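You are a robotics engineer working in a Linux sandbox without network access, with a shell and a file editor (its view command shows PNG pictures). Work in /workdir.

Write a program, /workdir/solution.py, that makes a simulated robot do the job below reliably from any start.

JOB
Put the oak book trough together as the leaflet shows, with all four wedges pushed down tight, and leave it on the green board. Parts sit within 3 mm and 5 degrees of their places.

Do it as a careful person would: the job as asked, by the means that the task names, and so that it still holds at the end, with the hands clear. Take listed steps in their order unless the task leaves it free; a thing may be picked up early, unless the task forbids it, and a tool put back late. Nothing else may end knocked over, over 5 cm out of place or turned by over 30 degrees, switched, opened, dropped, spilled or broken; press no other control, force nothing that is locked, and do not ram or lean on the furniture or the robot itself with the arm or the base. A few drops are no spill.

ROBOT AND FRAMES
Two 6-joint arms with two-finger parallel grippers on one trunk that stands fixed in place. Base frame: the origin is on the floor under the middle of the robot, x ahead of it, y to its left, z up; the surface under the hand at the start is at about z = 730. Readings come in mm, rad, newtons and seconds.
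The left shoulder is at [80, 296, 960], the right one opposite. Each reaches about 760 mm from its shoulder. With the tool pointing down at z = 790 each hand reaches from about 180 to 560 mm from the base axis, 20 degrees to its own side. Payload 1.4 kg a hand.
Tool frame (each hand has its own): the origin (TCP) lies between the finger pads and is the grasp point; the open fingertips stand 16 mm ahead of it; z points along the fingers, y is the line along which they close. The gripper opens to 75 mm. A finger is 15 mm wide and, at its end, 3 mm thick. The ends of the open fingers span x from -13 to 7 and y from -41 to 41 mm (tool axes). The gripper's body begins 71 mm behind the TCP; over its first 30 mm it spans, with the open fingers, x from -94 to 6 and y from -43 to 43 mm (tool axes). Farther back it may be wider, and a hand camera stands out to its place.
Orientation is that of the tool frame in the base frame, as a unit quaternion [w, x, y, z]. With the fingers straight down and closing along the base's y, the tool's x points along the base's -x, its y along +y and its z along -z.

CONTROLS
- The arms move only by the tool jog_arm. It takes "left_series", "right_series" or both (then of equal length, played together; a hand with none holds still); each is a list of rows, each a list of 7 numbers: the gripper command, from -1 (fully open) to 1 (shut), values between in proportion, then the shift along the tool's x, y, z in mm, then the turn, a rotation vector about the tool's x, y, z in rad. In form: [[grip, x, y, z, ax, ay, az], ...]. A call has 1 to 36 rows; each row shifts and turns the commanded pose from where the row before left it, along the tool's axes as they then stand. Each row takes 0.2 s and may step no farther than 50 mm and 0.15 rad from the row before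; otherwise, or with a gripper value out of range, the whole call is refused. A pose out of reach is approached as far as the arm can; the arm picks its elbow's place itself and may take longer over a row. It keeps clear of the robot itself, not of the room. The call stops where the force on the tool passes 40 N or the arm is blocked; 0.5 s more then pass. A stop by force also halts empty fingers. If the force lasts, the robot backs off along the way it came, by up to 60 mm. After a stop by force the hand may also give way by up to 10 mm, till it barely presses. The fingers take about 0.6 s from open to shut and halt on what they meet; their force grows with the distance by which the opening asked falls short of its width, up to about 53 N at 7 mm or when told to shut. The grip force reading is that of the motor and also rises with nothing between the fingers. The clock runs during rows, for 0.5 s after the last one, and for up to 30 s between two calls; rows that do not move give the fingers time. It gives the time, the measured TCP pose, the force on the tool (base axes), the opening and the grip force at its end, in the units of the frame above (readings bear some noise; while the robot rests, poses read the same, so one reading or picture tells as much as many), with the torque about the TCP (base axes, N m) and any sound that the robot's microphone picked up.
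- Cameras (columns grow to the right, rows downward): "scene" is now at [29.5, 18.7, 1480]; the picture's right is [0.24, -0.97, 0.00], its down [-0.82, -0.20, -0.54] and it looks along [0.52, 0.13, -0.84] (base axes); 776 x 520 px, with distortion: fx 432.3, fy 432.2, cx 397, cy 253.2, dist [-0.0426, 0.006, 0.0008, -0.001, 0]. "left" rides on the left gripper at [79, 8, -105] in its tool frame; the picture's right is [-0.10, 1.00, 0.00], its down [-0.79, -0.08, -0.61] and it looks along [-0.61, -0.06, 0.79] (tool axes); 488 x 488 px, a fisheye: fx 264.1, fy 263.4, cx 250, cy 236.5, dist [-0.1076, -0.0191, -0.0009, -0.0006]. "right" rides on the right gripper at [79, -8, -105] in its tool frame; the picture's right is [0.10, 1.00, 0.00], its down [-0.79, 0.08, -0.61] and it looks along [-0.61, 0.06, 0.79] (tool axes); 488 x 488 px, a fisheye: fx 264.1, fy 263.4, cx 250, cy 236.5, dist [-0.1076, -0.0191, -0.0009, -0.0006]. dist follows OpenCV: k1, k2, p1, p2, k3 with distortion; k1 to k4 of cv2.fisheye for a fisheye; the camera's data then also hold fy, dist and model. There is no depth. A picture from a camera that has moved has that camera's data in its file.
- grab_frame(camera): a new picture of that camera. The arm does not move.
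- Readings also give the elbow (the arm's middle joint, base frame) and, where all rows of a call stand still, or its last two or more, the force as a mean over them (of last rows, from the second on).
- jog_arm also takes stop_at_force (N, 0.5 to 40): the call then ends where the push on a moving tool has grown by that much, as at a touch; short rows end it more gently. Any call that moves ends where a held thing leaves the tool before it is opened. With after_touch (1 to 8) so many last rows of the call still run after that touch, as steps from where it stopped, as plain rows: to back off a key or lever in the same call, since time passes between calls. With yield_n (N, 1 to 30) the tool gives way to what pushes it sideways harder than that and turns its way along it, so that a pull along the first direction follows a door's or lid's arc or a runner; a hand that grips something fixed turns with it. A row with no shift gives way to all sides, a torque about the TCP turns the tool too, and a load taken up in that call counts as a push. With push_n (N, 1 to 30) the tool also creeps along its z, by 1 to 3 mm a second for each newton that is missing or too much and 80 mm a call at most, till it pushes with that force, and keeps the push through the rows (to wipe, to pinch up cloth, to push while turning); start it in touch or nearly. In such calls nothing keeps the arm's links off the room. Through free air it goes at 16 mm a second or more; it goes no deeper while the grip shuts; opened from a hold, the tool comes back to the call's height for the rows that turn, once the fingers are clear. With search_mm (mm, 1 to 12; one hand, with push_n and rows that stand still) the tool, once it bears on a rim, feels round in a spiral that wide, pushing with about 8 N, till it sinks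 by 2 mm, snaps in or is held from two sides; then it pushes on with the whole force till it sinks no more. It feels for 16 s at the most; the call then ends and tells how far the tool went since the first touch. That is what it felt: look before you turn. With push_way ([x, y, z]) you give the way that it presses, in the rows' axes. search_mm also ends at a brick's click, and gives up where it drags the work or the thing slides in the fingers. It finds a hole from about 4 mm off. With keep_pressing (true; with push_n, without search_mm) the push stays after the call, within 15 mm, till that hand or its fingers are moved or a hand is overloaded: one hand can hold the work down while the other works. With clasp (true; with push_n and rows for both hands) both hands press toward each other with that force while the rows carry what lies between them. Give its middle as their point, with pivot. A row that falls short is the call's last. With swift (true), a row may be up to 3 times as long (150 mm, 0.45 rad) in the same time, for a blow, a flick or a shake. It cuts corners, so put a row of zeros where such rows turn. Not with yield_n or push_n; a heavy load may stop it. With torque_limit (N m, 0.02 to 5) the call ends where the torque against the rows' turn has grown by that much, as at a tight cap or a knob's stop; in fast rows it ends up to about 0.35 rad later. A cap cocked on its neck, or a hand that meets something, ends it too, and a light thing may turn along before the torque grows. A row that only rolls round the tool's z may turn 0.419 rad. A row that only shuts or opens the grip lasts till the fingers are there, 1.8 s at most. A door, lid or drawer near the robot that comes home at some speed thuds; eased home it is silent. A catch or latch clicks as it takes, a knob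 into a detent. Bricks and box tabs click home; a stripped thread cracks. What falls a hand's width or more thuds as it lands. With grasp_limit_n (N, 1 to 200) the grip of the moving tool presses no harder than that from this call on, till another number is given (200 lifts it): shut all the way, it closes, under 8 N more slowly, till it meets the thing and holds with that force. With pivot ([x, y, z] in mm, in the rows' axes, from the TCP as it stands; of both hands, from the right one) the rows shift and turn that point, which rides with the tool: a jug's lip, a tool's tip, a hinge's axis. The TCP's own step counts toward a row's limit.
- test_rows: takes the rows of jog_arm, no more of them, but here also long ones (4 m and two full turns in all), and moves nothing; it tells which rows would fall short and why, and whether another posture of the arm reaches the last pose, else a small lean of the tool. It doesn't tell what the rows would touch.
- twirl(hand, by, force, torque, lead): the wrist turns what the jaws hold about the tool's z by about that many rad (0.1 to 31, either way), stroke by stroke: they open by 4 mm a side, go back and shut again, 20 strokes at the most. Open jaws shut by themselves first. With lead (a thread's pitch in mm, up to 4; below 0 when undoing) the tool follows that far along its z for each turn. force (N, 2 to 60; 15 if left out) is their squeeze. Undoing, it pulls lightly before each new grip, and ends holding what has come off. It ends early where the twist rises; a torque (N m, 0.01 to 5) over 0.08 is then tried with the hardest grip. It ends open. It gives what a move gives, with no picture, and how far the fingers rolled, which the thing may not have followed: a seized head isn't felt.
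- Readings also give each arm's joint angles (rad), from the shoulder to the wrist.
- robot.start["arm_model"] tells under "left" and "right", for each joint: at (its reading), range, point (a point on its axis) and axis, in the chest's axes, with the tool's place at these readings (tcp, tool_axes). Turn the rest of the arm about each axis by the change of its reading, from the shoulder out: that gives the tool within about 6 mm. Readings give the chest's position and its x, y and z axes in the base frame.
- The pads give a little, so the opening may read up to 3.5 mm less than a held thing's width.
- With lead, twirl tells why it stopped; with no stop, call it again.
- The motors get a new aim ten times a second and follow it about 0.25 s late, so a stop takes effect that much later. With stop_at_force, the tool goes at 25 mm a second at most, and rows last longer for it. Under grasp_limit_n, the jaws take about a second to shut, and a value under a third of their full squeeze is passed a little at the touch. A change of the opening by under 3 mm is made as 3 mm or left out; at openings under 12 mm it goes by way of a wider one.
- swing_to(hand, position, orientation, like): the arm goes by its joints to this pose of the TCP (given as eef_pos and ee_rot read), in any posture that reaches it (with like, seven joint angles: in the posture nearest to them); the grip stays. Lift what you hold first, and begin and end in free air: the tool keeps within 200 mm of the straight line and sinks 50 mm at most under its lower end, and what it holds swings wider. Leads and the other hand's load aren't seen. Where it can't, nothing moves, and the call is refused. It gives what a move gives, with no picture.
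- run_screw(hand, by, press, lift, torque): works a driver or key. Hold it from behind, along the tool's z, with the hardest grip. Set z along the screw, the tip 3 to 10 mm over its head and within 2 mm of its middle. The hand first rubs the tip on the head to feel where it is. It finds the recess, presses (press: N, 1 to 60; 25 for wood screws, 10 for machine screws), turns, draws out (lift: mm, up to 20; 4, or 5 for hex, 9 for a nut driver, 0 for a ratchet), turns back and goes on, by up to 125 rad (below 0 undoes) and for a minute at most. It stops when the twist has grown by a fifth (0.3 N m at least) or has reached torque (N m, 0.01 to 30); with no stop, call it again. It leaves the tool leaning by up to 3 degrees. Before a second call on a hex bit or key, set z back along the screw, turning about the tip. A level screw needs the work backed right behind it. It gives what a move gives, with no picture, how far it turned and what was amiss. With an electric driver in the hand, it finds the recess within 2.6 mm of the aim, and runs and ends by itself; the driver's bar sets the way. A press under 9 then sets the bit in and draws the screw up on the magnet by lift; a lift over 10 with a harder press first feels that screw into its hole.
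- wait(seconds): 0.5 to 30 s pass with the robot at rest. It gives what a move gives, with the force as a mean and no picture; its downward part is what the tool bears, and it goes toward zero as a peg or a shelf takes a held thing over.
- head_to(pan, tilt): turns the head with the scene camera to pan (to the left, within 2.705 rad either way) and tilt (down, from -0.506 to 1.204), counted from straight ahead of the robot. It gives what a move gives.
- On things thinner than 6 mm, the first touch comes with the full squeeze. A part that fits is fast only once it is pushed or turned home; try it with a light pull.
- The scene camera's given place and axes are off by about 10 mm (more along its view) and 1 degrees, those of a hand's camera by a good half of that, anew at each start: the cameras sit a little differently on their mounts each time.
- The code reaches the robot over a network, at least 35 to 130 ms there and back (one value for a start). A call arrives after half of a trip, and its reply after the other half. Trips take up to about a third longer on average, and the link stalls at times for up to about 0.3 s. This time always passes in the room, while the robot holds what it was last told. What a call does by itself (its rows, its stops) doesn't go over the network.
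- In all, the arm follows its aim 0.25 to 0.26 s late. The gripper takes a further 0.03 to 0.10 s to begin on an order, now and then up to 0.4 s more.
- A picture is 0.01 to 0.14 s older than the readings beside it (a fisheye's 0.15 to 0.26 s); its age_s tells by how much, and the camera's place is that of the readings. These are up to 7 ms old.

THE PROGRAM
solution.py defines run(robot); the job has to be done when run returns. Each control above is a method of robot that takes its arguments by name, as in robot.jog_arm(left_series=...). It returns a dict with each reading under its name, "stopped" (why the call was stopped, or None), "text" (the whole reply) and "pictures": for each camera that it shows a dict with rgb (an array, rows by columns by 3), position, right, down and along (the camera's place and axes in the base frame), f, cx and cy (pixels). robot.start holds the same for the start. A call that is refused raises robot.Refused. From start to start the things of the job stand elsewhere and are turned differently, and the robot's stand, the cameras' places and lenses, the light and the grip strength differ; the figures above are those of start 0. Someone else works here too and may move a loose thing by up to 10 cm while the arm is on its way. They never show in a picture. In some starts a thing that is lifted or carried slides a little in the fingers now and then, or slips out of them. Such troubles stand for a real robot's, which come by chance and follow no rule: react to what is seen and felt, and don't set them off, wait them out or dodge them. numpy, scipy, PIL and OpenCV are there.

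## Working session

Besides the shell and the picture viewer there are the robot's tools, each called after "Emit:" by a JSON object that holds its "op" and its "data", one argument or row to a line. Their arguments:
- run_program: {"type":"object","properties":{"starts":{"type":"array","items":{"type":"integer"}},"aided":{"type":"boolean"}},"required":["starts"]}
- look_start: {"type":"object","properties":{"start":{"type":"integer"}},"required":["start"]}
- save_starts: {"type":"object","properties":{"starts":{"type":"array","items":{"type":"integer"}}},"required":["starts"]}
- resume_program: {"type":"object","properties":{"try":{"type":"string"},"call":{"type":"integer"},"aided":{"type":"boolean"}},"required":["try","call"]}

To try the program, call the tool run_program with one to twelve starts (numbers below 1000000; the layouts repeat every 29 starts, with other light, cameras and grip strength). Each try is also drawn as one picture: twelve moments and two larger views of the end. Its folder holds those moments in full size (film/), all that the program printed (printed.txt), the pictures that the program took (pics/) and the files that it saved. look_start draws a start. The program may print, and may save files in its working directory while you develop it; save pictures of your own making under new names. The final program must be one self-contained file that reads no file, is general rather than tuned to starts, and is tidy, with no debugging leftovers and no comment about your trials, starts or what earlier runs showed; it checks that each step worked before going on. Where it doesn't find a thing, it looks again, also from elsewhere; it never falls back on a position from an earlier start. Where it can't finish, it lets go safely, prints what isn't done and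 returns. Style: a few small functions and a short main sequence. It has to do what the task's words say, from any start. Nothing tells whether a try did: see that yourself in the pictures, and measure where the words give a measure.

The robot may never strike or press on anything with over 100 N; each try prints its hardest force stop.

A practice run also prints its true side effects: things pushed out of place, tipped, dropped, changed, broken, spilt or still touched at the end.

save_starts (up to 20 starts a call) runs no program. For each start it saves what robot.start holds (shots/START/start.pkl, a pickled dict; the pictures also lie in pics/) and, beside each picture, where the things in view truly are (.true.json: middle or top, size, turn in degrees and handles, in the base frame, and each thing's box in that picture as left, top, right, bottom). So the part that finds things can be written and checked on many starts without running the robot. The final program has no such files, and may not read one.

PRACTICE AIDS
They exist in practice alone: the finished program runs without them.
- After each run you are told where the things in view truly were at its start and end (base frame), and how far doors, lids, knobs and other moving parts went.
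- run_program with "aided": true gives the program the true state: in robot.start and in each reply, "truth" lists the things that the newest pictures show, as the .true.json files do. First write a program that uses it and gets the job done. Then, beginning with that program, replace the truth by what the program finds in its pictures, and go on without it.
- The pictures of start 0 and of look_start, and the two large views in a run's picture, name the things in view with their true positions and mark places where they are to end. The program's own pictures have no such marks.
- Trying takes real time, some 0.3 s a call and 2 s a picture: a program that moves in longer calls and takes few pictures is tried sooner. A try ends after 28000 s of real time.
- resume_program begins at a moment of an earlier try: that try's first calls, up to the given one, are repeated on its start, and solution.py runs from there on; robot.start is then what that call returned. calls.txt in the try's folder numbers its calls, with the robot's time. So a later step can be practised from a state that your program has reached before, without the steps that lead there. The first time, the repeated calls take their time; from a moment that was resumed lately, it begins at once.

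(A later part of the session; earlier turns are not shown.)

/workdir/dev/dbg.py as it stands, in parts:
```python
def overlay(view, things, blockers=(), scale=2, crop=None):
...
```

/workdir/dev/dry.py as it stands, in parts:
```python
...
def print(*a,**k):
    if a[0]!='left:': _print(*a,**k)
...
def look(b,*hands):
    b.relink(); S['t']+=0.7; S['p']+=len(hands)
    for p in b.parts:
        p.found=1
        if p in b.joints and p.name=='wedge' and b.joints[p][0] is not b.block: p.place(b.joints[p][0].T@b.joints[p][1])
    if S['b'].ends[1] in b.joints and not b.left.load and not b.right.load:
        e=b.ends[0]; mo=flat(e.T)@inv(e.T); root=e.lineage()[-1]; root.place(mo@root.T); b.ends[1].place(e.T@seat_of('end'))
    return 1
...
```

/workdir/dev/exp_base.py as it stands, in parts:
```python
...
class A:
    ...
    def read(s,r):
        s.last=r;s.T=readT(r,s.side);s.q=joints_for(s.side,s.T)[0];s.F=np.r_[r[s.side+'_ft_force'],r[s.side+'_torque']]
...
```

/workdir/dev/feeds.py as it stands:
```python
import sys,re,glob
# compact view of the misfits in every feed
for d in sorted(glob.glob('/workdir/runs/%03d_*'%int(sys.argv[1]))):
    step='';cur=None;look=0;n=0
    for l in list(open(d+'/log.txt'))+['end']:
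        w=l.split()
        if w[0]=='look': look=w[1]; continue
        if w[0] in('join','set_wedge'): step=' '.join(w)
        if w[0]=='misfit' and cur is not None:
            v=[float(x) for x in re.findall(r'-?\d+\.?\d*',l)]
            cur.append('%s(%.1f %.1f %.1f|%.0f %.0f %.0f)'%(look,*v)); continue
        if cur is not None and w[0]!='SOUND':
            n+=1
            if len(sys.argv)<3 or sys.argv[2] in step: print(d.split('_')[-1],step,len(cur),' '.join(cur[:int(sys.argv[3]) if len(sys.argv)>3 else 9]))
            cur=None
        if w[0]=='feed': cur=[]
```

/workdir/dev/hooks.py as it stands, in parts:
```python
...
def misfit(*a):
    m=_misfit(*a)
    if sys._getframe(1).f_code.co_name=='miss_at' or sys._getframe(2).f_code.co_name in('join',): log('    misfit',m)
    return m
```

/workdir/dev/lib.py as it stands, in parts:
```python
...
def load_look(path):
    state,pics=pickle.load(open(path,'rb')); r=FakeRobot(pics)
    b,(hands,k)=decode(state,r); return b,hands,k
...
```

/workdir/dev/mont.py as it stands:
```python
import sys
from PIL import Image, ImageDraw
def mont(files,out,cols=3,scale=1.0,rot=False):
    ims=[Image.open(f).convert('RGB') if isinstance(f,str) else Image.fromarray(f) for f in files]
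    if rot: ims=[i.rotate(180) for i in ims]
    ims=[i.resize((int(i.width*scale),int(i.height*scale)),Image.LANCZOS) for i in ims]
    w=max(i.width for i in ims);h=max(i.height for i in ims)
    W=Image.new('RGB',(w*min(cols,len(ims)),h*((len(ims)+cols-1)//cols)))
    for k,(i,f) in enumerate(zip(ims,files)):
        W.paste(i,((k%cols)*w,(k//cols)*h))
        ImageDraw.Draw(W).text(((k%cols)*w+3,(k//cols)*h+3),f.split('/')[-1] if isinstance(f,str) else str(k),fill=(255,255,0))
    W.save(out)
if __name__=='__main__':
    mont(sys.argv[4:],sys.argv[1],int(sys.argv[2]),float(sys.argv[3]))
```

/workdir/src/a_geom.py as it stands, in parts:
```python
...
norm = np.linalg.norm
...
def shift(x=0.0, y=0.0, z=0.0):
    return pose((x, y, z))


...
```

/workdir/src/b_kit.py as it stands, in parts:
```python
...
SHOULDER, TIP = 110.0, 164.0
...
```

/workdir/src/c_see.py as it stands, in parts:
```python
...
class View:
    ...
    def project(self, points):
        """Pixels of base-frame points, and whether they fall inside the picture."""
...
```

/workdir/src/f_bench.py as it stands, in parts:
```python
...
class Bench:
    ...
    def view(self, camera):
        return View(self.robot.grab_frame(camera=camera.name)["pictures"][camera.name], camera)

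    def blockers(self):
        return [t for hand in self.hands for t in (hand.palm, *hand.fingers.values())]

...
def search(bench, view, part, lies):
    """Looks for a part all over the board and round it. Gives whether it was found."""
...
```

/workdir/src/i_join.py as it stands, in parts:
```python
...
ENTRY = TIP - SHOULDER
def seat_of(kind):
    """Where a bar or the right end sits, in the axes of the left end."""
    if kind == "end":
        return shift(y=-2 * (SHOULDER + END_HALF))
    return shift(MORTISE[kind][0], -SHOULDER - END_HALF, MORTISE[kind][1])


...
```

```bash
cd /workdir; cut -c1-260 runs/028_start23/printed.txt; python3 - <<'E'
import re
for l in open('/workdir/runs/028_start23/probe.txt'):
    yaw,pitch,z,y,t=eval(l)
    m=re.search(r'short: row ([\d, ]+) \((.*)\)',t)
    if not m: print(yaw,pitch,z,y,t[:80]); continue
    rows=[int(x) for x in m.group(1).split(',')]
    print(yaw,pitch,z,y,'x',[440-10*r for r in rows][:1],[440-10*r for r in rows][-1:],len(rows),m.group(2)[:70])
E
```

```text
{'stopped': None, 'text': "right hand would fall short: row 5, 6 (row 5: the arm would meet the robot's body; short by 18.0 mm and 0.0 rad; another posture of the arm reaches the last pose)", 'right hand would fall short': "row 5, 6 (row 5: the arm would meet 
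{'stopped': None, 'text': "right hand would fall short: row 4, 5, 6 (row 4: the arm would meet the robot's body; short by 10.0 mm and 0.0 rad; another posture of the arm reaches the last pose)", 'right hand would fall short': "row 4, 5, 6 (row 4: the arm would
{'stopped': None, 'text': "right hand would fall short: row 7, 8, 9, 10, 11 (row 7: the arm would meet the robot's body; short by 15.0 mm and 0.0 rad; another posture of the arm reaches the last pose)", 'right hand would fall short': "row 7, 8, 9, 10, 11 (row 
{'stopped': None, 'text': "right hand would fall short: row 2, 3, 4, 5, 6, 7, 8 (row 2: the arm would meet the robot's body; short by 71.0 mm and 0.0 rad; another posture of the arm reaches the last pose)", 'right hand would fall short': "row 2, 3, 4, 5, 6, 7,
0 30 790 -450 x [200] [100] 11 row 24: the arm would meet the robot's body; short by 11.0 mm and 0.0 
0 30 790 -300 x [310] [100] 22 row 13: the arm would meet the robot's body; short by 5.0 mm and 0.0 r
0 30 790 -150 x [310] [100] 22 row 13: the arm would meet the robot's body; short by 4.0 mm and 0.0 r
0 30 790 0 x [310] [100] 22 row 13: the arm would meet the robot's body; short by 5.0 mm and 0.0 r
0 30 790 100 x [310] [100] 22 row 13: the arm would meet the robot's body; short by 5.0 mm and 0.0 r
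0 30 860 -450 x [160] [100] 7 row 28: the arm would meet the robot's body; short by 12.0 mm and 0.0 
0 30 860 -300 x [260] [100] 17 row 18: the arm would meet the robot's body; short by 9.0 mm and 0.0 r
0 30 860 -150 x [160] [100] 7 row 28: the arm would meet the robot's body; short by 11.0 mm and 0.0 
0 30 860 0 x [160] [100] 7 row 28: the arm would meet the robot's body; short by 11.0 mm and 0.0 
0 30 860 100 x [160] [100] 7 row 28: the arm would meet the robot's body; short by 12.0 mm and 0.0 
0 30 960 -450 every row is in reach
0 30 960 -300 x [240] [100] 15 row 20: the arm would meet the robot's body; short by 4.0 mm and 0.0 r
0 30 960 -150 every row is in reach
0 30 960 0 x [130] [100] 4 row 31: the arm would meet the robot's body; short by 5.0 mm and 0.0 r
0 30 960 100 x [430] [420] 2 row 1: joint 4 at its end (1 is at the shoulder); short by 39.0 mm and
0 0 790 -450 x [160] [100] 7 row 28: the arm would meet the robot's body; short by 11.0 mm and 0.0 
0 0 790 -300 x [200] [100] 11 row 24: the arm would meet the robot's body; short by 6.0 mm and 0.0 r
0 0 790 -150 x [160] [100] 7 row 28: the arm would meet the robot's body; short by 11.0 mm and 0.0 
0 0 790 0 x [160] [100] 7 row 28: the arm would meet the robot's body; short by 11.0 mm and 0.0 
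0 0 790 100 x [430] [100] 13 row 1: joint 4 at its end (1 is at the shoulder); short by 56.0 mm and
0 0 860 -450 x [160] [100] 7 row 28: the arm would meet the robot's body; short by 11.0 mm and 0.0 
0 0 860 -300 x [220] [100] 13 row 22: the arm would meet the robot's body; short by 7.0 mm and 0.0 r
0 0 860 -150 x [160] [100] 7 row 28: the arm would meet the robot's body; short by 11.0 mm and 0.0 
0 0 860 0 x [430] [100] 8 row 1: joint 4 at its end (1 is at the shoulder); short by 18.0 mm and
0 0 860 100 x [430] [100] 16 row 1: joint 4 at its end (1 is at the shoulder); short by 88.0 mm and
0 0 960 -450 x [430] [420] 2 row 1: joint 4 at its end (1 is at the shoulder); short by 26.0 mm and
0 0 960 -300 x [430] [100] 6 row 1: joint 4 at its end (1 is at the shoulder); short by 19.0 mm and
0 0 960 -150 x [430] [420] 2 row 1: joint 4 at its end (1 is at the shoulder); short by 42.0 mm and
0 0 960 0 x [430] [360] 8 row 1: joint 4 at its end (1 is at the shoulder); short by 103.0 mm an
0 0 960 100 x [430] [240] 20 row 1: joint 4 at its end (1 is at the shoulder); short by 162.0 mm an
90 40 790 -450 x [430] [100] 34 row 1: joint 6 at its end (1 is at the shoulder); short by 43.0 mm and
90 40 790 -300 x [230] [100] 14 row 21: joint 6 at its end (1 is at the shoulder); short by 7.0 mm and
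90 40 790 -150 x [220] [100] 13 row 22: the arm would meet the robot's body; short by 7.0 mm and 0.0 r
90 40 790 0 x [220] [100] 13 row 22: the arm would meet the robot's body; short by 7.0 mm and 0.0 r
90 40 790 100 x [220] [100] 13 row 22: the arm would meet the robot's body; short by 8.0 mm and 0.0 r
90 40 860 -450 x [430] [100] 34 row 1: joint 4, 6 at its end (1 is at the shoulder); short by 38.0 mm 
90 40 860 -300 x [230] [100] 14 row 21: joint 6 at its end (1 is at the shoulder); short by 7.0 mm and
90 40 860 -150 x [200] [100] 11 row 24: the arm would meet the robot's body; short by 8.0 mm and 0.0 r
90 40 860 0 x [200] [100] 11 row 24: the arm would meet the robot's body; short by 8.0 mm and 0.0 r
90 40 860 100 x [200] [100] 11 row 24: the arm would meet the robot's body; short by 7.0 mm and 0.0 r
90 40 960 -450 x [430] [100] 34 row 1: joint 4 at its end (1 is at the shoulder); short by 83.0 mm and
90 40 960 -300 x [430] [100] 16 row 1: joint 4 at its end (1 is at the shoulder); short by 52.0 mm and
90 40 960 -150 x [100] [100] 1 row 34: the arm would meet the robot's body; short by 12.0 mm and 0.0 
90 40 960 0 every row is in reach
90 40 960 100 every row is in reach
45 45 790 -450 x [230] [100] 14 row 21: the arm would meet the robot's body; short by 6.0 mm and 0.0 r
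45 45 790 -300 x [270] [100] 18 row 17: the arm would meet the robot's body; short by 8.0 mm and 0.0 r
45 45 790 -150 x [270] [100] 18 row 17: the arm would meet the robot's body; short by 7.0 mm and 0.0 r
45 45 790 0 x [270] [100] 18 row 17: the arm would meet the robot's body; short by 8.0 mm and 0.0 r
45 45 790 100 x [270] [100] 18 row 17: the arm would meet the robot's body; short by 8.0 mm and 0.0 r
45 45 860 -450 x [210] [100] 12 row 23: joint 6 at its end (1 is at the shoulder); short by 7.0 mm and
45 45 860 -300 x [190] [100] 10 row 25: the arm would meet the robot's body; short by 10.0 mm and 0.0 
45 45 860 -150 x [210] [100] 12 row 23: the arm would meet the robot's body; short by 6.0 mm and 0.0 r
45 45 860 0 x [190] [100] 10 row 25: the arm would meet the robot's body; short by 10.0 mm and 0.0 
45 45 860 100 x [190] [100] 10 row 25: the arm would meet the robot's body; short by 9.0 mm and 0.0 r
45 45 960 -450 x [210] [100] 12 row 23: joint 4, 6 at its end (1 is at the shoulder); short by 6.0 mm 
45 45 960 -300 x [170] [100] 8 row 27: joint 4 at its end (1 is at the shoulder); short by 8.0 mm and
45 45 960 -150 x [220] [100] 13 row 22: the arm would meet the robot's body; short by 8.0 mm and 0.0 r
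45 45 960 0 every row is in reach
45 45 960 100 every row is in reach
0 60 790 -450 x [230] [100] 14 row 21: the arm would meet the robot's body; short by 9.0 mm and 0.0 r
0 60 790 -300 x [340] [100] 25 row 10: joint 3 at its end (1 is at the shoulder); short by 10.0 mm an
0 60 790 -150 x [300] [100] 21 row 14: the arm would meet the robot's body; short by 10.0 mm and 0.0 
0 60 790 0 x [300] [100] 21 row 14: the arm would meet the robot's body; short by 10.0 mm and 0.0 
0 60 790 100 x [300] [100] 21 row 14: the arm would meet the robot's body; short by 10.0 mm and 0.0 
0 60 860 -450 x [170] [100] 8 row 27: the arm would meet the robot's body; short by 4.0 mm and 0.0 r
0 60 860 -300 x [320] [100] 23 row 12: the arm would meet the robot's body; short by 5.0 mm and 0.0 r
0 60 860 -150 x [320] [100] 23 row 12: the arm would meet the robot's body; short by 5.0 mm and 0.0 r
0 60 860 0 x [320] [100] 23 row 12: the arm would meet the robot's body; short by 5.0 mm and 0.0 r
0 60 860 100 x [320] [100] 23 row 12: the arm would meet the robot's body; short by 5.0 mm and 0.0 r
0 60 960 -450 x [130] [100] 4 row 31: joint 4, 6 at its end (1 is at the shoulder); short by 12.0 mm
0 60 960 -300 x [280] [100] 19 row 16: the arm would meet the robot's body; short by 13.0 mm and 0.0 
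0 60 960 -150 x [130] [100] 4 row 31: joint 4, 6 at its end (1 is at the shoulder); short by 12.0 mm
0 60 960 0 x [150] [100] 6 row 29: the arm would meet the robot's body; short by 5.0 mm and 0.0 r
0 60 960 100 x [120] [100] 3 row 32: the arm would meet the robot's body; short by 6.0 mm and 0.0 r
```

```bash
cd /workdir; python3 dev/feeds.py 27 join 11 | cut -c1-330
```

```text
start0 join shelf 23 18(0.7 -7.1 6.3|0 -0 0) 19(-0.8 -2.8 -0.3|-0 -1 0) 20(-1.3 -2.3 0.5|-0 -1 0) 21(-0.3 -2.3 0.3|-0 -0 -0) 22(0.5 0.1 -1.2|-1 0 -2) 23(-0.2 2.6 -0.3|-0 -0 -2) 24(0.2 2.6 -0.4|-0 -0 -2) 25(-0.2 2.5 -0.2|-0 -1 -2) 26(2.1 -3.8 0.3|-0 -0 -1) 27(1.5 -3.6 0.4|-0 -0 -0) 28(0.0 -3.0 -0.1|-0 -1 0)
start1 join shelf 7 11(-0.5 -6.4 2.9|1 -0 0) 12(1.5 -3.9 -0.2|-0 -0 -1) 13(-1.4 -0.7 0.1|-0 -1 -0) 14(-0.2 -0.8 0.2|-0 -1 -1) 15(-0.0 4.2 0.2|-0 -0 -2) 16(-0.2 -26.8 0.2|-0 -0 -0) 17(0.0 -0.1 -0.3|-0 0 -0)
start1 join rail 20 71(-0.0 -8.9 -7.9|0 2 0) 72(-0.2 0.2 1.4|1 1 -0) 73(0.1 -0.9 -0.3|1 1 0) 74(2.1 -2.1 -1.1|1 1 -1) 75(4.7 0.1 -0.9|1 1 -1) 76(5.0 -0.1 -1.1|1 1 -1) 77(5.6 -0.3 -1.4|1 1 -0) 78(-3.2 -3.1 -4.7|0 1 0) 79(-0.5 0.9 0.0|1 1 -0) 80(2.8 -2.4 -1.0|1 1 -1) 81(2.9 -2.7 -1.4|1 1 -1)
start1 join rail 22 97(-1.1 -3.8 7.9|1 0 1) 98(-1.4 0.2 0.6|1 -1 -0) 99(-0.2 0.2 0.2|1 -1 -1) 100(1.4 -1.9 -1.0|1 -0 -2) 101(1.4 -1.7 -3.7|1 -1 -3) 102(1.4 -2.2 -3.7|1 -1 -3) 103(1.3 -2.3 -3.6|1 -1 -3) 104(-0.3 -0.6 4.5|0 0 1) 105(1.7 -2.0 -0.7|-1 1 0) 106(1.3 -0.6 -0.1|-1 1 0) 107(0.2 -0.3 -0.1|-1 1 1)
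start1 join rail 21 127(-1.2 -4.2 5.6|1 -1 0) 128(-2.5 -1.4 -0.5|-1 0 -1) 129(-0.0 -0.5 0.5|-0 -0 -1) 130(1.1 -1.6 -1.8|-1 -2 -3) 131(0.7 -1.6 -1.8|-1 -1 -3) 132(2.2 -3.1 -2.6|-0 0 -3) 133(0.6 -2.3 -2.1|-1 -1 -4) 134(0.1 -1.8 2.2|0 0 1) 135(1.9 -2.0 -1.5|-1 1 0) 136(0.3 -1.4 0.1|-0 1 1) 137(0.8 -3.0 -1.9|-1 2 -1)
start1 join rail 27 154(7.4 -9.2 2.8|0 0 1) 155(-3.3 -0.9 0.5|1 1 0) 156(1.5 0.4 -0.3|1 1 0) 157(1.0 -0.0 -0.8|1 1 1) 158(-2.1 -0.3 -0.2|1 1 1) 159(-0.4 -2.4 0.3|1 1 -0) 160(0.5 -2.9 -2.9|0 2 -1) 161(-0.1 -2.7 -2.6|0 2 -1) 162(0.4 -3.1 -2.9|0 2 -1) 163(-5.7 -1.9 -4.3|0 1 1) 164(1.6 -1.1 0.6|1 0 -0)
start14 join shelf 21 11(2.5 -6.5 5.4|1 -1 0) 12(-0.2 -2.4 0.0|-0 -1 -0) 13(-0.3 1.9 -0.2|-1 -0 -2) 14(-0.2 2.5 -0.3|-1 0 -2) 15(-0.2 2.6 -0.2|-1 -0 -2) 16(-0.4 2.8 0.1|-1 -1 -2) 17(-0.8 -2.3 3.1|0 -0 -0) 18(1.6 -2.9 0.2|-0 -1 -1) 19(0.7 -2.0 0.1|-0 -0 -1) 20(-0.1 1.5 -0.2|-0 0 -2) 21(-0.1 2.1 -0.1|-0 0 -2)
start14 join rail 27 80(1.8 -6.9 10.0|1 -0 0) 81(-0.8 -5.4 -0.7|-1 0 -1) 82(-0.1 -4.4 1.2|-0 -0 -1) 83(-0.4 -4.6 0.5|-1 -0 -1) 84(1.4 -4.1 0.6|-1 -0 -2) 85(1.4 0.3 1.0|-1 -0 -3) 86(0.5 1.4 0.2|-1 -1 -3) 87(0.6 1.4 0.6|-1 -0 -3) 88(0.3 1.5 0.6|-1 -1 -3) 89(-3.1 -0.7 6.5|0 -1 0) 90(1.1 -4.9 -2.6|-1 1 -1)
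start14 join rail 27 113(-1.6 -9.3 1.1|-1 -0 -0) 114(-0.4 -2.6 0.1|-0 -0 -1) 115(-0.1 -2.8 0.0|-0 -0 -1) 116(0.2 -3.0 -0.2|-0 -0 -1) 117(0.1 -2.1 0.7|-0 -1 -0) 118(0.0 0.1 1.9|0 -0 -2) 119(-0.2 2.1 0.9|0 -0 -3) 120(0.3 1.5 0.4|0 -1 -2) 121(0.4 1.1 0.5|0 -1 -2) 122(-1.7 -1.4 6.2|1 -1 -0) 123(1.4 -4.5 -0.3|-1 -0 -1)
start14 join rail 22 146(-2.2 -7.6 5.1|0 -0 0) 147(-2.1 -2.6 -0.4|-0 0 -1) 148(0.4 -2.2 -0.1|0 -0 -1) 149(0.2 0.7 0.6|1 -0 -2) 150(0.6 1.8 0.7|1 -0 -3) 151(0.7 1.9 0.6|1 -0 -3) 152(0.8 1.9 0.4|1 -0 -3) 153(-2.5 -0.5 -0.4|0 0 0) 154(-0.3 -0.6 -0.5|0 0 -1) 155(0.9 0.1 0.2|1 0 -2) 156(-0.1 0.3 0.1|1 0 -2)
start14 join rail 27 174(-2.2 -10.8 -2.3|-0 1 0) 175(-0.9 -3.2 0.2|1 0 -2) 176(-0.6 -4.4 -1.7|2 0 -1) 177(-0.1 -4.3 -1.5|3 -0 -1) 178(0.2 -3.9 -0.6|3 -1 -1) 179(0.1 -2.5 -1.0|5 -1 -4) 180(0.2 -2.9 -1.2|5 -1 -4) 181(-0.1 -3.0 -1.1|5 -1 -5) 182(0.1 -3.1 -1.1|6 -2 -5) 183(-7.6 -2.9 1.8|0 -1 0) 184(0.7 -6.3 -2.9|1 0 -1)
start18 join shelf 5 11(-5.2 -6.7 -11.5|-0 1 0) 12(-0.4 -0.2 0.1|2 -0 0) 13(-0.3 4.9 -0.5|1 0 -1) 14(-0.1 -26.6 -0.1|-0 -0 -0) 15(0.2 -0.5 -0.2|-1 0 -0)
start18 join rail 5 64(3.7 -7.7 3.4|0 -0 -0) 65(-0.3 0.4 0.1|0 0 0) 66(1.1 3.4 -0.3|0 0 -1) 67(0.6 -25.4 0.2|-0 -0 -0) 68(0.3 0.2 0.1|-1 0 -0)
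start18 join end 27 112(1.6 -7.7 11.7|-1 -1 -1) 113(6.5 -5.5 12.0|-1 -0 -1) 114(11.2 -3.0 11.8|-1 -1 -1) 115(10.6 -2.1 12.2|-1 -2 -1) 116(10.1 -1.5 13.6|-1 -2 -1) 117(10.6 -3.3 13.4|-1 -3 -1) 118(10.7 -2.3 13.2|-2 -2 -1) 119(11.0 -1.9 13.0|-2 -2 -1) 120(10.3 -1.5 12.8|-2 -2 -2) 121(10.2 -0.2 13.6|0 -2 -1) 122(11.1 -1.0 13.7|2 -3
start18 join end 27 148(-1.8 0.4 10.0|0 -1 2) 149(2.9 1.8 8.3|1 1 3) 150(2.0 0.9 10.4|1 0 2) 151(2.2 1.0 10.5|1 0 2) 152(2.2 1.2 10.7|1 0 2) 153(2.2 -1.3 11.1|1 0 2) 154(2.0 -1.3 11.3|1 0 2) 155(2.1 -1.4 11.2|1 1 2) 156(2.2 -1.4 11.3|1 1 2) 157(2.2 1.7 11.3|1 1 2) 158(2.2 1.7 11.3|1 1 2)
start18 join end 27 183(-2.1 1.0 11.7|0 -1 0) 184(-1.2 1.4 11.3|-0 -0 0) 185(-0.3 1.5 11.7|-1 -0 -0) 186(0.4 1.8 13.5|-1 -0 -0) 187(0.7 0.8 14.6|0 -0 -0) 188(1.8 -1.7 15.2|-0 0 -0) 189(2.0 -1.5 15.3|-1 0 -0) 190(2.1 -1.5 15.2|-1 0 -0) 191(2.1 -1.6 15.2|-1 -0 -1) 192(1.8 1.3 15.9|-0 -0 0) 193(2.8 0.4 16.7|1 -0 1)
start2 join shelf 5 11(6.3 -7.2 -2.5|-0 -0 -0) 12(-0.1 -0.1 0.6|1 0 0) 13(-0.2 4.4 -0.3|1 1 -1) 14(0.0 -25.2 -0.1|-0 0 -0) 15(0.1 0.1 -0.3|-1 0 -0)
start25 join shelf 6 11(-3.7 -9.4 -8.3|-0 1 0) 12(1.4 -2.9 0.2|0 0 -0) 13(0.2 -0.6 -0.1|0 0 -0) 14(-0.5 3.7 0.4|0 0 -1) 15(-0.2 -23.0 0.2|-0 0 0) 16(0.0 0.1 -0.2|-1 -0 -0)
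start3 join shelf 8 11(-2.0 -6.0 4.8|1 -0 0) 12(2.0 -4.0 0.1|1 0 -1) 13(-0.1 -2.4 0.2|1 0 -1) 14(0.1 2.9 -0.5|0 -1 -2) 15(0.1 3.0 -0.4|0 -1 -2) 16(0.1 3.2 -0.4|0 -1 -2) 17(0.4 -25.4 -0.1|-0 0 -0) 18(-0.0 -0.1 -0.2|-0 0 -0)
start3 join rail 1 67(-235.6 82.1 -88.2|-9 1 10)
start4 join shelf 7 11(3.2 -10.7 2.1|-0 -1 -0) 12(-1.2 -0.3 -0.0|-0 -0 -0) 13(-0.1 -0.3 -0.3|-0 0 -1) 14(0.5 3.9 -0.6|-0 -0 -1) 15(-0.3 -26.6 -0.2|-0 0 -0) 16(-0.2 -1.0 -0.5|-1 -0 -0) 17(0.2 0.0 -0.4|-1 0 -0)
start4 join rail 7 63(5.4 -7.1 0.8|0 -0 -0) 64(0.0 -1.1 -0.7|-0 -1 1) 65(1.2 5.7 0.1|-1 1 -0) 66(0.9 -25.8 -0.5|1 0 -0) 67(0.6 -1.4 0.4|-0 0 0) 68(0.7 -1.0 0.2|-0 1 -0) 69(0.9 0.1 -0.1|0 1 -0)
start4 join end 22 113(0.6 -6.4 12.5|-1 -0 0) 114(8.9 -2.1 13.2|-0 -1 -0) 115(8.2 -1.7 13.4|-0 -1 -0) 116(8.7 -1.9 13.5|-0 -1 -0) 117(9.1 -1.8 13.8|-0 -2 -0) 118(9.4 -2.6 13.1|-1 -2 -0) 119(9.2 -0.6 13.0|-2 -2 -1) 120(9.9 -0.5 12.6|-2 -1 -1) 121(9.9 -0.4 12.8|-3 -2 -1) 122(10.3 -0.1 14.0|-0 -2 -1) 123(11.2 -0.7 13.8|1 -3 -0)
start4 join end 4 143(1.4 1.6 8.1|-2 1 -2) 144(5.3 1.3 16.1|-10 10 -10) 145(18.0 -2.1 15.2|-12 11 -10) 146(11.3 -2.9 20.8|-17 2 -8)
start6 join shelf 23 11(5.8 -6.2 8.8|1 -1 -0) 12(-1.3 -3.3 -0.1|-0 0 -0) 13(0.2 -2.5 0.8|-0 0 -0) 14(-0.6 -2.8 0.7|-0 -0 -0) 15(-0.6 -2.8 0.7|-0 -1 -0) 16(0.4 1.0 0.9|-1 -1 -2) 17(0.6 0.5 0.1|-1 -1 -2) 18(0.7 0.7 0.3|-1 -1 -2) 19(-0.2 1.2 0.8|-1 -1 -2) 20(-2.6 -2.9 -1.0|-0 -0 0) 21(0.1 -2.2 0.0|-0 0 -1)
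start6 join shelf 26 40(0.9 -4.6 6.7|1 -0 0) 41(-1.0 -3.6 -0.1|-1 -0 -1) 42(-0.1 -3.0 0.6|-0 -0 -1) 43(-0.0 -3.0 0.6|-0 -0 -1) 44(-0.1 -3.0 0.5|-0 -0 -1) 45(0.5 0.5 0.4|-1 -1 -3) 46(-0.5 1.3 0.6|-1 -1 -2) 47(0.2 1.2 0.5|-1 -1 -3) 48(-0.3 1.6 0.6|-1 -1 -3) 49(0.1 -0.9 4.6|0 -0 -0) 50(0.5 -4.8 -0.3|-1 0 -1)
start6 join shelf 27 72(-1.2 -9.7 0.7|-0 1 0) 73(-2.2 -3.3 0.3|-0 0 -1) 74(-0.6 -3.1 0.8|-0 1 -1) 75(-0.4 -2.9 0.6|-0 -1 -0) 76(-0.5 -2.8 0.7|-0 -1 -0) 77(-0.1 -0.4 -0.2|-1 -1 -2) 78(0.0 -0.4 -0.1|-1 -1 -2) 79(0.8 0.4 0.5|-1 -1 -3) 80(-0.3 0.7 0.8|-1 -1 -3) 81(-0.9 -0.6 5.6|0 -1 -0) 82(0.8 -3.5 -0.6|-1 -1 -1)
start6 join shelf 26 107(2.6 -6.5 5.8|0 -1 -0) 108(-0.7 -2.6 0.3|-0 -0 -1) 109(0.3 -2.6 0.2|-0 0 -1) 110(-0.3 -2.6 0.2|-0 -0 -1) 111(-0.3 -2.6 0.2|-0 0 -1) 112(0.8 0.1 0.5|-1 -0 -2) 113(0.2 1.3 0.4|-0 -1 -2) 114(-0.0 1.7 0.4|-1 -1 -2) 115(-0.4 1.9 0.6|-1 -1 -2) 116(0.8 -2.1 2.6|0 -0 -0) 117(1.1 -3.9 0.2|-0 -0 -0)
start8 join shelf 9 18(0.2 -3.1 7.2|1 -1 0) 19(-0.0 -3.1 0.1|-0 -1 -0) 20(0.0 -3.2 0.1|-0 -1 -0) 21(-0.0 -3.2 -0.1|-0 -1 -0) 22(-0.1 -3.1 0.0|-0 -1 -0) 23(-0.2 1.5 0.1|-0 -1 -2) 24(-0.6 3.3 0.5|-0 -0 -2) 25(-0.2 -23.5 0.4|0 -0 -0) 26(-0.2 0.0 0.2|-0 0 0)
start8 join rail 16 79(0.8 -9.7 4.9|0 -0 -0) 80(-1.8 -4.1 -2.3|-1 1 -1) 81(-0.3 -2.1 -0.3|0 0 -1) 82(0.4 1.9 -0.6|1 -0 -2) 83(0.5 2.8 -0.4|2 -1 -2) 84(0.6 2.6 -0.6|2 -2 -2) 85(0.5 2.6 -0.5|2 -2 -2) 86(-1.1 -2.4 6.4|1 -0 0) 87(0.3 -3.3 -0.2|0 -1 -1) 88(-1.8 -2.4 -1.1|1 0 -1) 89(1.6 -1.4 -0.1|2 -1 -1)
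start8 join end 27 135(-0.5 -5.8 4.7|-0 -0 -0) 136(-0.0 -5.8 4.8|-0 -0 -0) 137(0.4 -5.6 4.7|-0 -0 -0) 138(0.9 -5.3 4.8|-0 -0 0) 139(1.5 -5.3 5.0|-0 -0 0) 140(2.0 -5.9 5.2|-0 0 1) 141(1.1 -1.6 6.0|-0 -0 1) 142(1.5 -1.6 5.7|-0 -0 1) 143(1.7 -1.4 5.8|-0 0 1) 144(1.1 0.8 6.9|0 -1 0) 145(2.4 0.1 6.0|1 0 0)
start8 join end 27 170(-2.3 -7.2 9.8|-1 -0 1) 171(3.7 -5.9 10.1|0 -0 0) 172(3.9 -5.5 10.3|-0 -0 -0) 173(4.2 -5.0 10.4|-1 0 -0) 174(3.9 -4.5 10.9|-1 -0 -0) 175(4.5 -6.1 11.0|-1 -0 0) 176(4.8 -5.5 10.8|-1 -0 -0) 177(5.2 -4.8 10.7|-2 -0 -0) 178(4.8 -3.9 10.9|-2 -0 -0) 179(4.2 -2.4 12.1|-0 -0 0) 180(5.0 -2.8 11.8|0 0 0)
start8 join end 27 203(-1.4 -6.2 10.4|1 -0 -0) 204(4.1 -4.3 9.4|0 0 0) 205(6.5 -4.9 9.3|1 0 -1) 206(5.7 -3.9 10.5|1 -1 -0) 207(5.0 -3.2 10.3|1 -1 -0) 208(3.7 -4.0 10.3|1 -1 0) 209(3.9 -2.9 10.0|1 -1 1) 210(4.1 -2.6 9.8|1 -0 1) 211(4.2 -2.7 9.8|1 -0 1) 212(3.1 -1.1 10.8|1 -1 0) 213(3.4 -1.0 10.4|1 -1 0)
start8 join end 27 236(3.4 -8.9 12.1|-0 -1 -1) 237(4.4 -8.9 11.7|-0 -0 -1) 238(4.0 -6.3 12.7|0 -1 -1) 239(4.1 -6.0 12.6|1 -1 -1) 240(4.0 -5.4 12.9|1 -1 -1) 241(4.3 -4.8 11.8|2 0 1) 242(4.0 -3.5 11.6|2 0 1) 243(4.4 -3.6 11.6|2 0 1) 244(4.5 -3.8 11.8|2 0 1) 245(3.5 -3.4 13.2|2 -1 -0) 246(1.4 -3.3 13.6|2 -1 -0)
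```

```bash
cd /workdir; grep -A22 -m1 "bring_together rail" runs/027_start1/log.txt | cut -c1-170; cat > /tmp/v.py <<'E'
exec(open('/workdir/dev/lib.py').read())
def around(b,hands,point,half=60,scale=5):
    ims=[]
    for h in hands:
        v=b.view(h.camera); px=v.project(np.array([point]))[0][0].astype(int)
        x0=int(np.clip(px[0]-half,0,488-2*half)); y0=int(np.clip(px[1]-half,0,488-2*half))
        im=overlay(v,[b.board]+b.parts,b.blockers(),scale,(x0,y0,x0+2*half,y0+2*half))
        ims.append(np.ascontiguousarray(im[::-1,::-1]))
    return ims
if __name__=='__main__':
    ims=[]
    for n in sys.argv[3:]:
        b,hands,k=load_look('/workdir/runs/%s/k%03d.pkl'%(sys.argv[1],int(n))); b.look(*hands)
        ims+=around(b,hands,eval(sys.argv[2]))
    mont(ims,'/tmp/a.png',2)
E
python3 /tmp/v.py 027_start1 "apply(b.rail.T,(0,160,0))" 73 76
```

```text
bring_together rail
  choose bring_together [451.02 156.73 740.     0.     0.     0.65] 1.00 (0.1s)
  choose make_way  1.00 (0.0s)
lift left hand 8
  look 67 t=364 (0.3s) 0.99 l[-0.6  0.2 -0.8  0.3  0.2  0.1] s1.00/206 e0.99/138 w0.93/29
  look 68 t=366 (0.2s) 0.99 l[-0.1 -0.3 -0.2 -0.1  0.1 -0.2] s1.00/203 e0.97/148 w0.89/28
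  look 69 t=369 (0.2s) 1.00 l[ 1.1  0.2  1.3  0.1 -0.3  0.2] s1.00/204 e0.99/155 w0.96/26
  look 70 t=373 (1.0s) 0.91 l[ 3.8 -0.2  2.7 -0.2  1.2 -0.3] r[ 4.4 -8.5 -4.4  0.   1.2 -0.3] s0.98/240 r0.84/265 e0.99/180 w0.93/28
feed right hand
  look 71 t=375 (0.4s) 0.90 l[ 2.2  2.  -0.7 -0.2  0.1 -0.3] r[ 4.4  1.1 -2.   0.2  0.9  0.4] s0.99/235 r0.87/262 e0.96/201 w0.94/31
    misfit [-0.01 -8.88 -7.91  0.02  1.85  0.46]
  look 72 t=383 (0.5s) 0.95 l[-2.3  3.5 -4.   0.1 -1.4  0.1] r[-2.7  4.  -2.3  0.2 -1.4  0.1] s0.99/208 r0.86/243 e0.97/189 w0.96/28
    misfit [-0.25  0.22  1.38  1.26  0.77 -0.17]
  look 73 t=389 (0.6s) 0.95 l[-0.3  1.4 -0.4 -0.2 -0.1 -0.3] r[-0.6  1.9 -0.1  0.   0.  -0. ] s0.99/204 r0.87/245 e0.97/188 w0.93/30
    misfit [ 0.07 -0.86 -0.31  1.05  0.73  0.31]
  look 74 t=396 (0.5s) 0.95 l[ 0.2  1.6 -0.3 -0.2 -0.1  0.4] r[ 0.6 -0.4  0.4 -0.1  0.2 -0.3] s1.00/205 r0.85/246 e0.97/185 w0.96/28
    misfit [ 2.08 -2.11 -1.12  1.07  1.11 -0.85]
  look 75 t=401 (1.0s) 0.94 l[ 0.6  0.8 -0.8  0.  -0.1  0.1] r[ 1.6  0.8 -0.7  0.1 -0.  -0.1] s1.00/236 r0.83/249 e0.94/179 w0.93/28
    misfit [ 4.65  0.15 -0.88  1.23  0.73 -0.79]
  look 76 t=406 (0.8s) 0.95 l[-0.1  0.2 -0.  -0.  -0.   0.1] r[ 0.3  0.3 -0.1 -0.   0.1  0.1] s0.99/241 r0.84/240 e0.98/178 w0.97/29
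    misfit [ 4.98 -0.11 -1.07  1.22  0.72 -0.62]
  look 77 t=411 (1.0s) 0.94 l[ 0.3  0.8 -0.4 -0.  -0.1 -0. ] r[ 0.6  0.6 -0.4  0.1  0.1  0.1] s0.99/241 r0.81/246 e0.96/179 w0.97/29
    misfit [ 5.57 -0.34 -1.38  1.19  0.55 -0.47]
```

View /tmp/a.png

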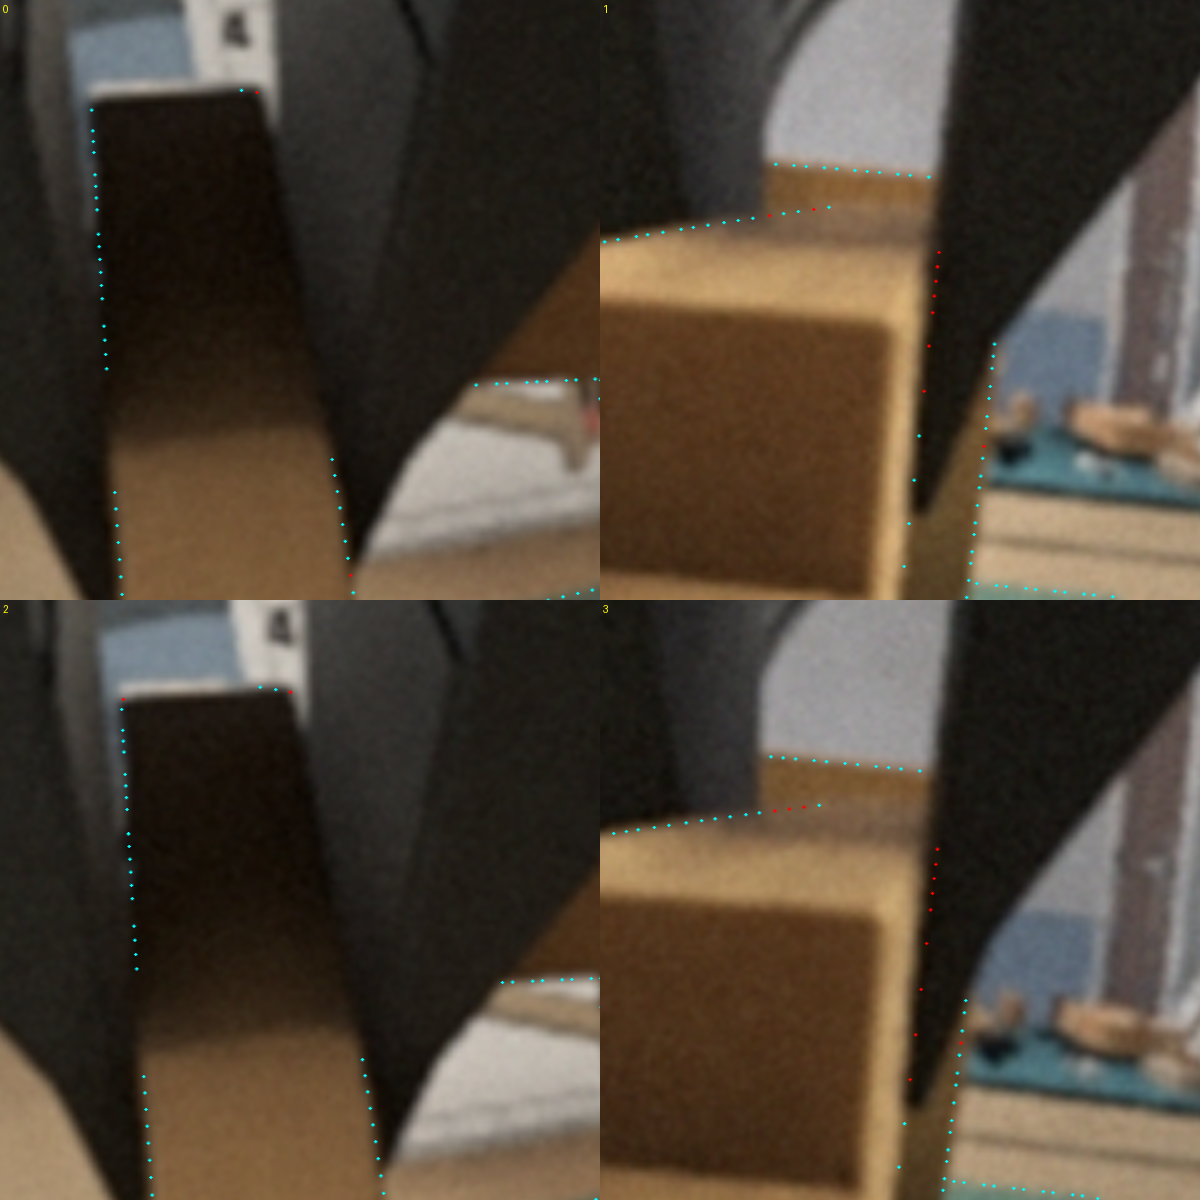

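```bash
cd /workdir; python3 dev/mont.py /tmp/a.png 2 0.7 runs/027_start1/v073_left.jpg runs/027_start1/v073_right.jpg runs/027_start14/v115_left.jpg runs/027_start14/v115_right.jpg
```

```text
(no output)
```

View /tmp/a.png

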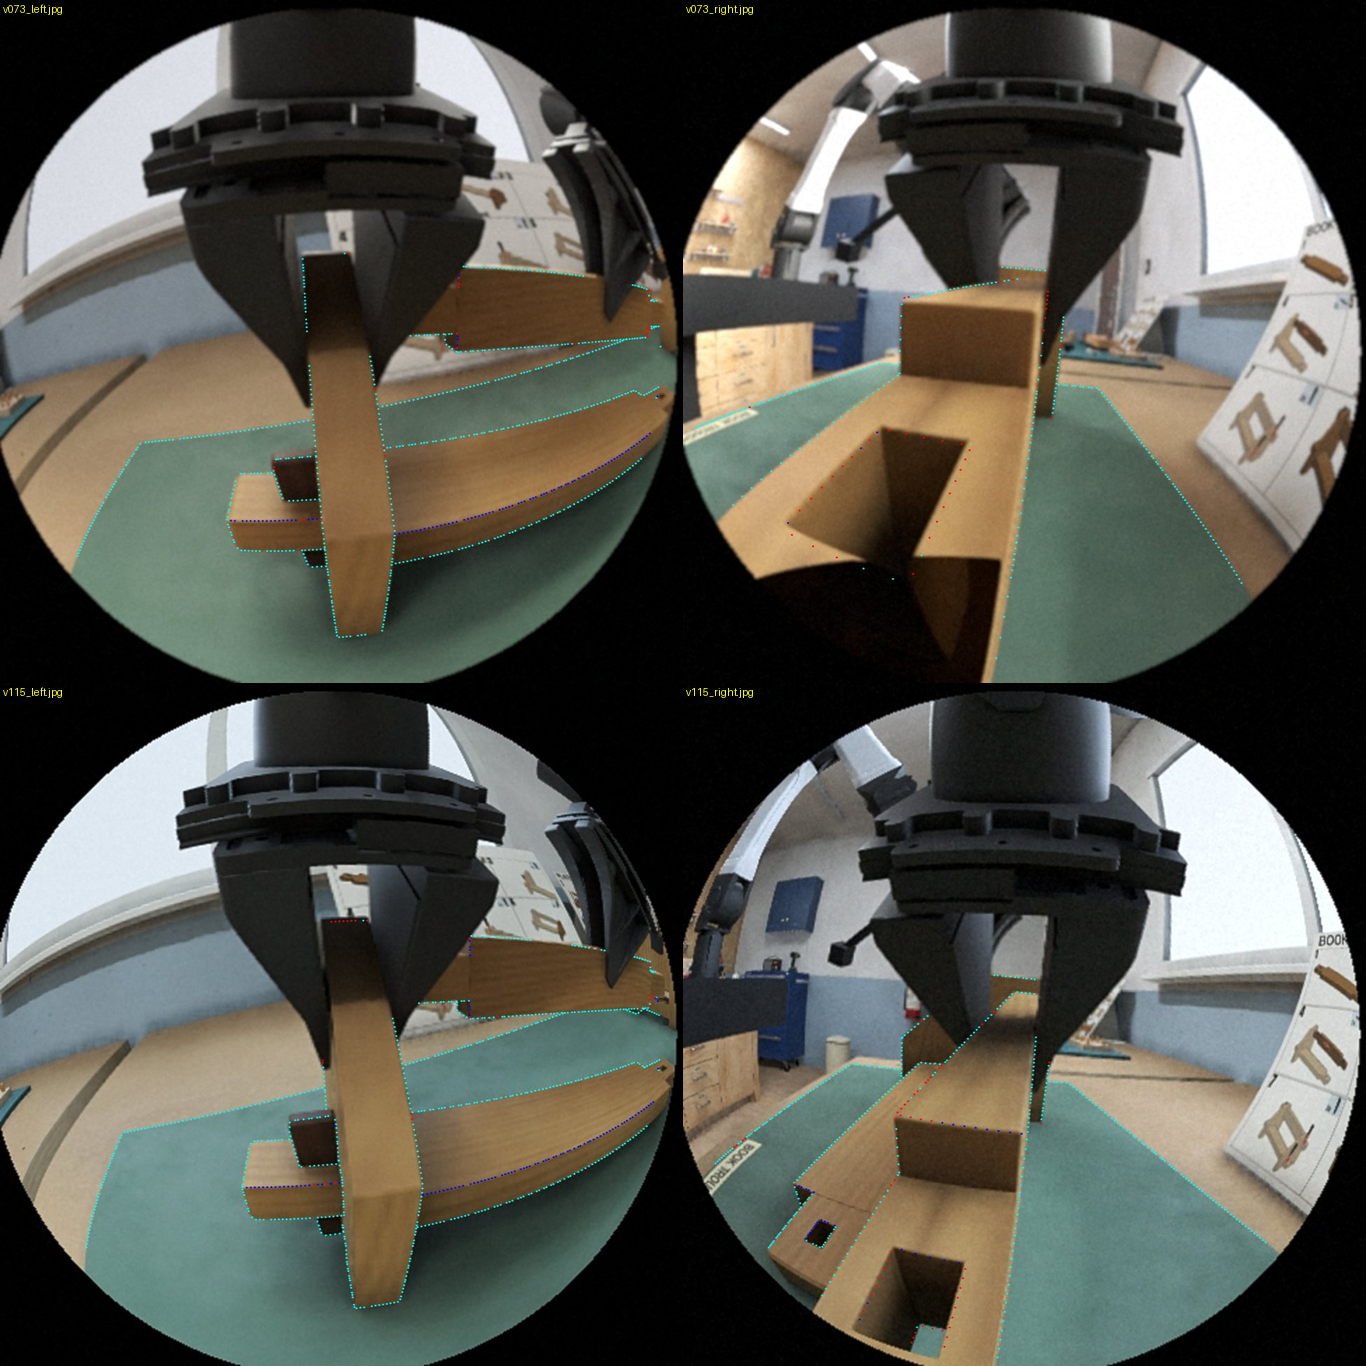

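```bash
cd /workdir; for k in 1 4 8 14 18 3; do grep -A2 -m1 "join rail" runs/027_start$k/log.txt | tail -1; done; cat > /tmp/e.py <<'E'
exec(open('/workdir/dev/lib.py').read())
_m=match_edges
TOL=[0]
def match_edges(view,thing,index,outline,reach):
    p,miss,rate,w=_m(view,thing,index,outline,reach)
    return p,miss,rate,w/(1+(TOL[0]*norm(rate,axis=1))**2)
for run,ns in (('027_start1',(73,74,76,99,101)),('027_start14',(86,115,120)),('027_start8',(83,)),('027_start4',(65,66)),('027_start18',(66,67))):
  for n in ns:
    out=[]
    for tol in (0,0.5,1.0):
        TOL[0]=tol
        b,hands,k=load_look('/workdir/runs/%s/k%03d.pkl'%(run,n))
        for i in range(3): b.look(*hands)
        out.append(misfit(b.rail,b.ends[0].T@seat_of('rail')@shift(y=-ENTRY),(0,TIP,0)).round(1))
    print(run,n,*out)
E
python3 /tmp/e.py
```

```text
  choose best_grasp [   0.    -25.      9.   -104.09  104.09   37.89] 1.00 (0.0s)
  choose best_grasp [   0.    -25.      9.   -104.09  104.09   37.89] 1.00 (0.0s)
  choose best_grasp [   0.    -25.      9.   -104.09  104.09   37.89] 1.00 (0.0s)
  choose best_grasp [   0.    -25.      9.   -104.09  104.09   37.89] 1.00 (0.0s)
  choose best_grasp [   0.    -25.      9.   -104.09  104.09   37.89] 1.00 (0.0s)
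  choose best_grasp [   0.    -25.      9.   -104.09  104.09   37.89] 1.00 (0.0s)
027_start1 73 [ 0.2 -3.8 -0.5  1.1  1.4  0.4] [ 1.3 -4.1 -0.9  0.9  1.2 -0. ] [ 4.4 -4.7 -1.8  0.5  1.6 -1.6]
027_start1 74 [ 2.3 -2.1 -1.4  1.1  1.5 -0.9] [ 1.7 -1.5 -1.1  0.9  2.4 -1.5] [ 6.6 -3.1 -2.5  0.5  1.9 -2.9]
027_start1 76 [ 5.1 -0.  -1.2  1.2  1.2 -0.6] [ 5.9 -0.2 -1.5  1.1  1.3 -0.9] [ 8.4 -1.2 -2.3  0.8  1.8 -2.3]
027_start1 99 [ 1.1 -3.2 -0.6  0.7  1.9 -0.5] [ 8.1 -5.4 -2.6  0.3  1.4 -1.9] [ 8.  -5.2 -2.4  0.3  1.9 -2.1]
027_start1 101 [ 1.4 -1.9 -3.7  0.7 -1.  -2.6] [ 9.4 -4.  -7.1  0.6  3.5 -3.4] [10.7 -4.6 -7.1  0.5  2.4 -3.7]
027_start14 86 [-0.4  1.7  0.7 -1.1 -0.3 -3.2] [ 1.   0.6  0.2 -1.2 -0.4 -3.5] [ 1.4  0.4  0.  -1.1 -0.7 -3.5]
027_start14 115 [ 0.4 -6.1 -0.2 -0.2 -0.3 -0.7] [ 0.1 -5.9  0.2 -0.2 -0.1 -0.9] [ 0.4 -6.1  0.1 -0.2  0.  -1. ]
027_start14 120 [ 0.5  1.3  0.4  0.2 -0.7 -2.4] [-0.1  1.3  0.6  0.2 -0.4 -2.5] [-0.   1.3  0.6  0.2 -0.5 -2.7]
027_start8 83 [ 0.6  2.7 -0.5  1.7 -1.4 -2.1] [ 0.9  2.6 -0.4  1.6 -1.5 -2.2] [ 1.1  2.2 -0.4  1.6 -1.5 -2.2]
027_start4 65 [ 1.1  5.6  0.2 -0.5  0.9 -0.1] [ 1.8  5.5 -0.1 -0.7  1.6 -0.2] [ 2.   5.3  0.  -0.5  1.2 -0.3]
027_start4 66 [ 0.9 28.2  0.1  0.7  0.1 -0.2] [ 2.3 28.  -0.5  0.6  0.9 -0.4] [ 1.4 28.  -0.1  0.6  0.3 -0.3]
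027_start18 66 [ 1.2  3.5 -0.2  0.4  0.5 -1. ] [ 1.5  3.2 -0.2  0.4  0.8 -1.1] [ 2.1  2.8 -0.6  0.3  1.2 -1.4]
027_start18 67 [ 0.7 28.6  0.1 -0.2 -0.2 -0.2] [ 0.4 28.3  0.3 -0.2 -0.1 -0.3] [ 1.1 27.9 -0.  -0.3  0.  -0.5]
```

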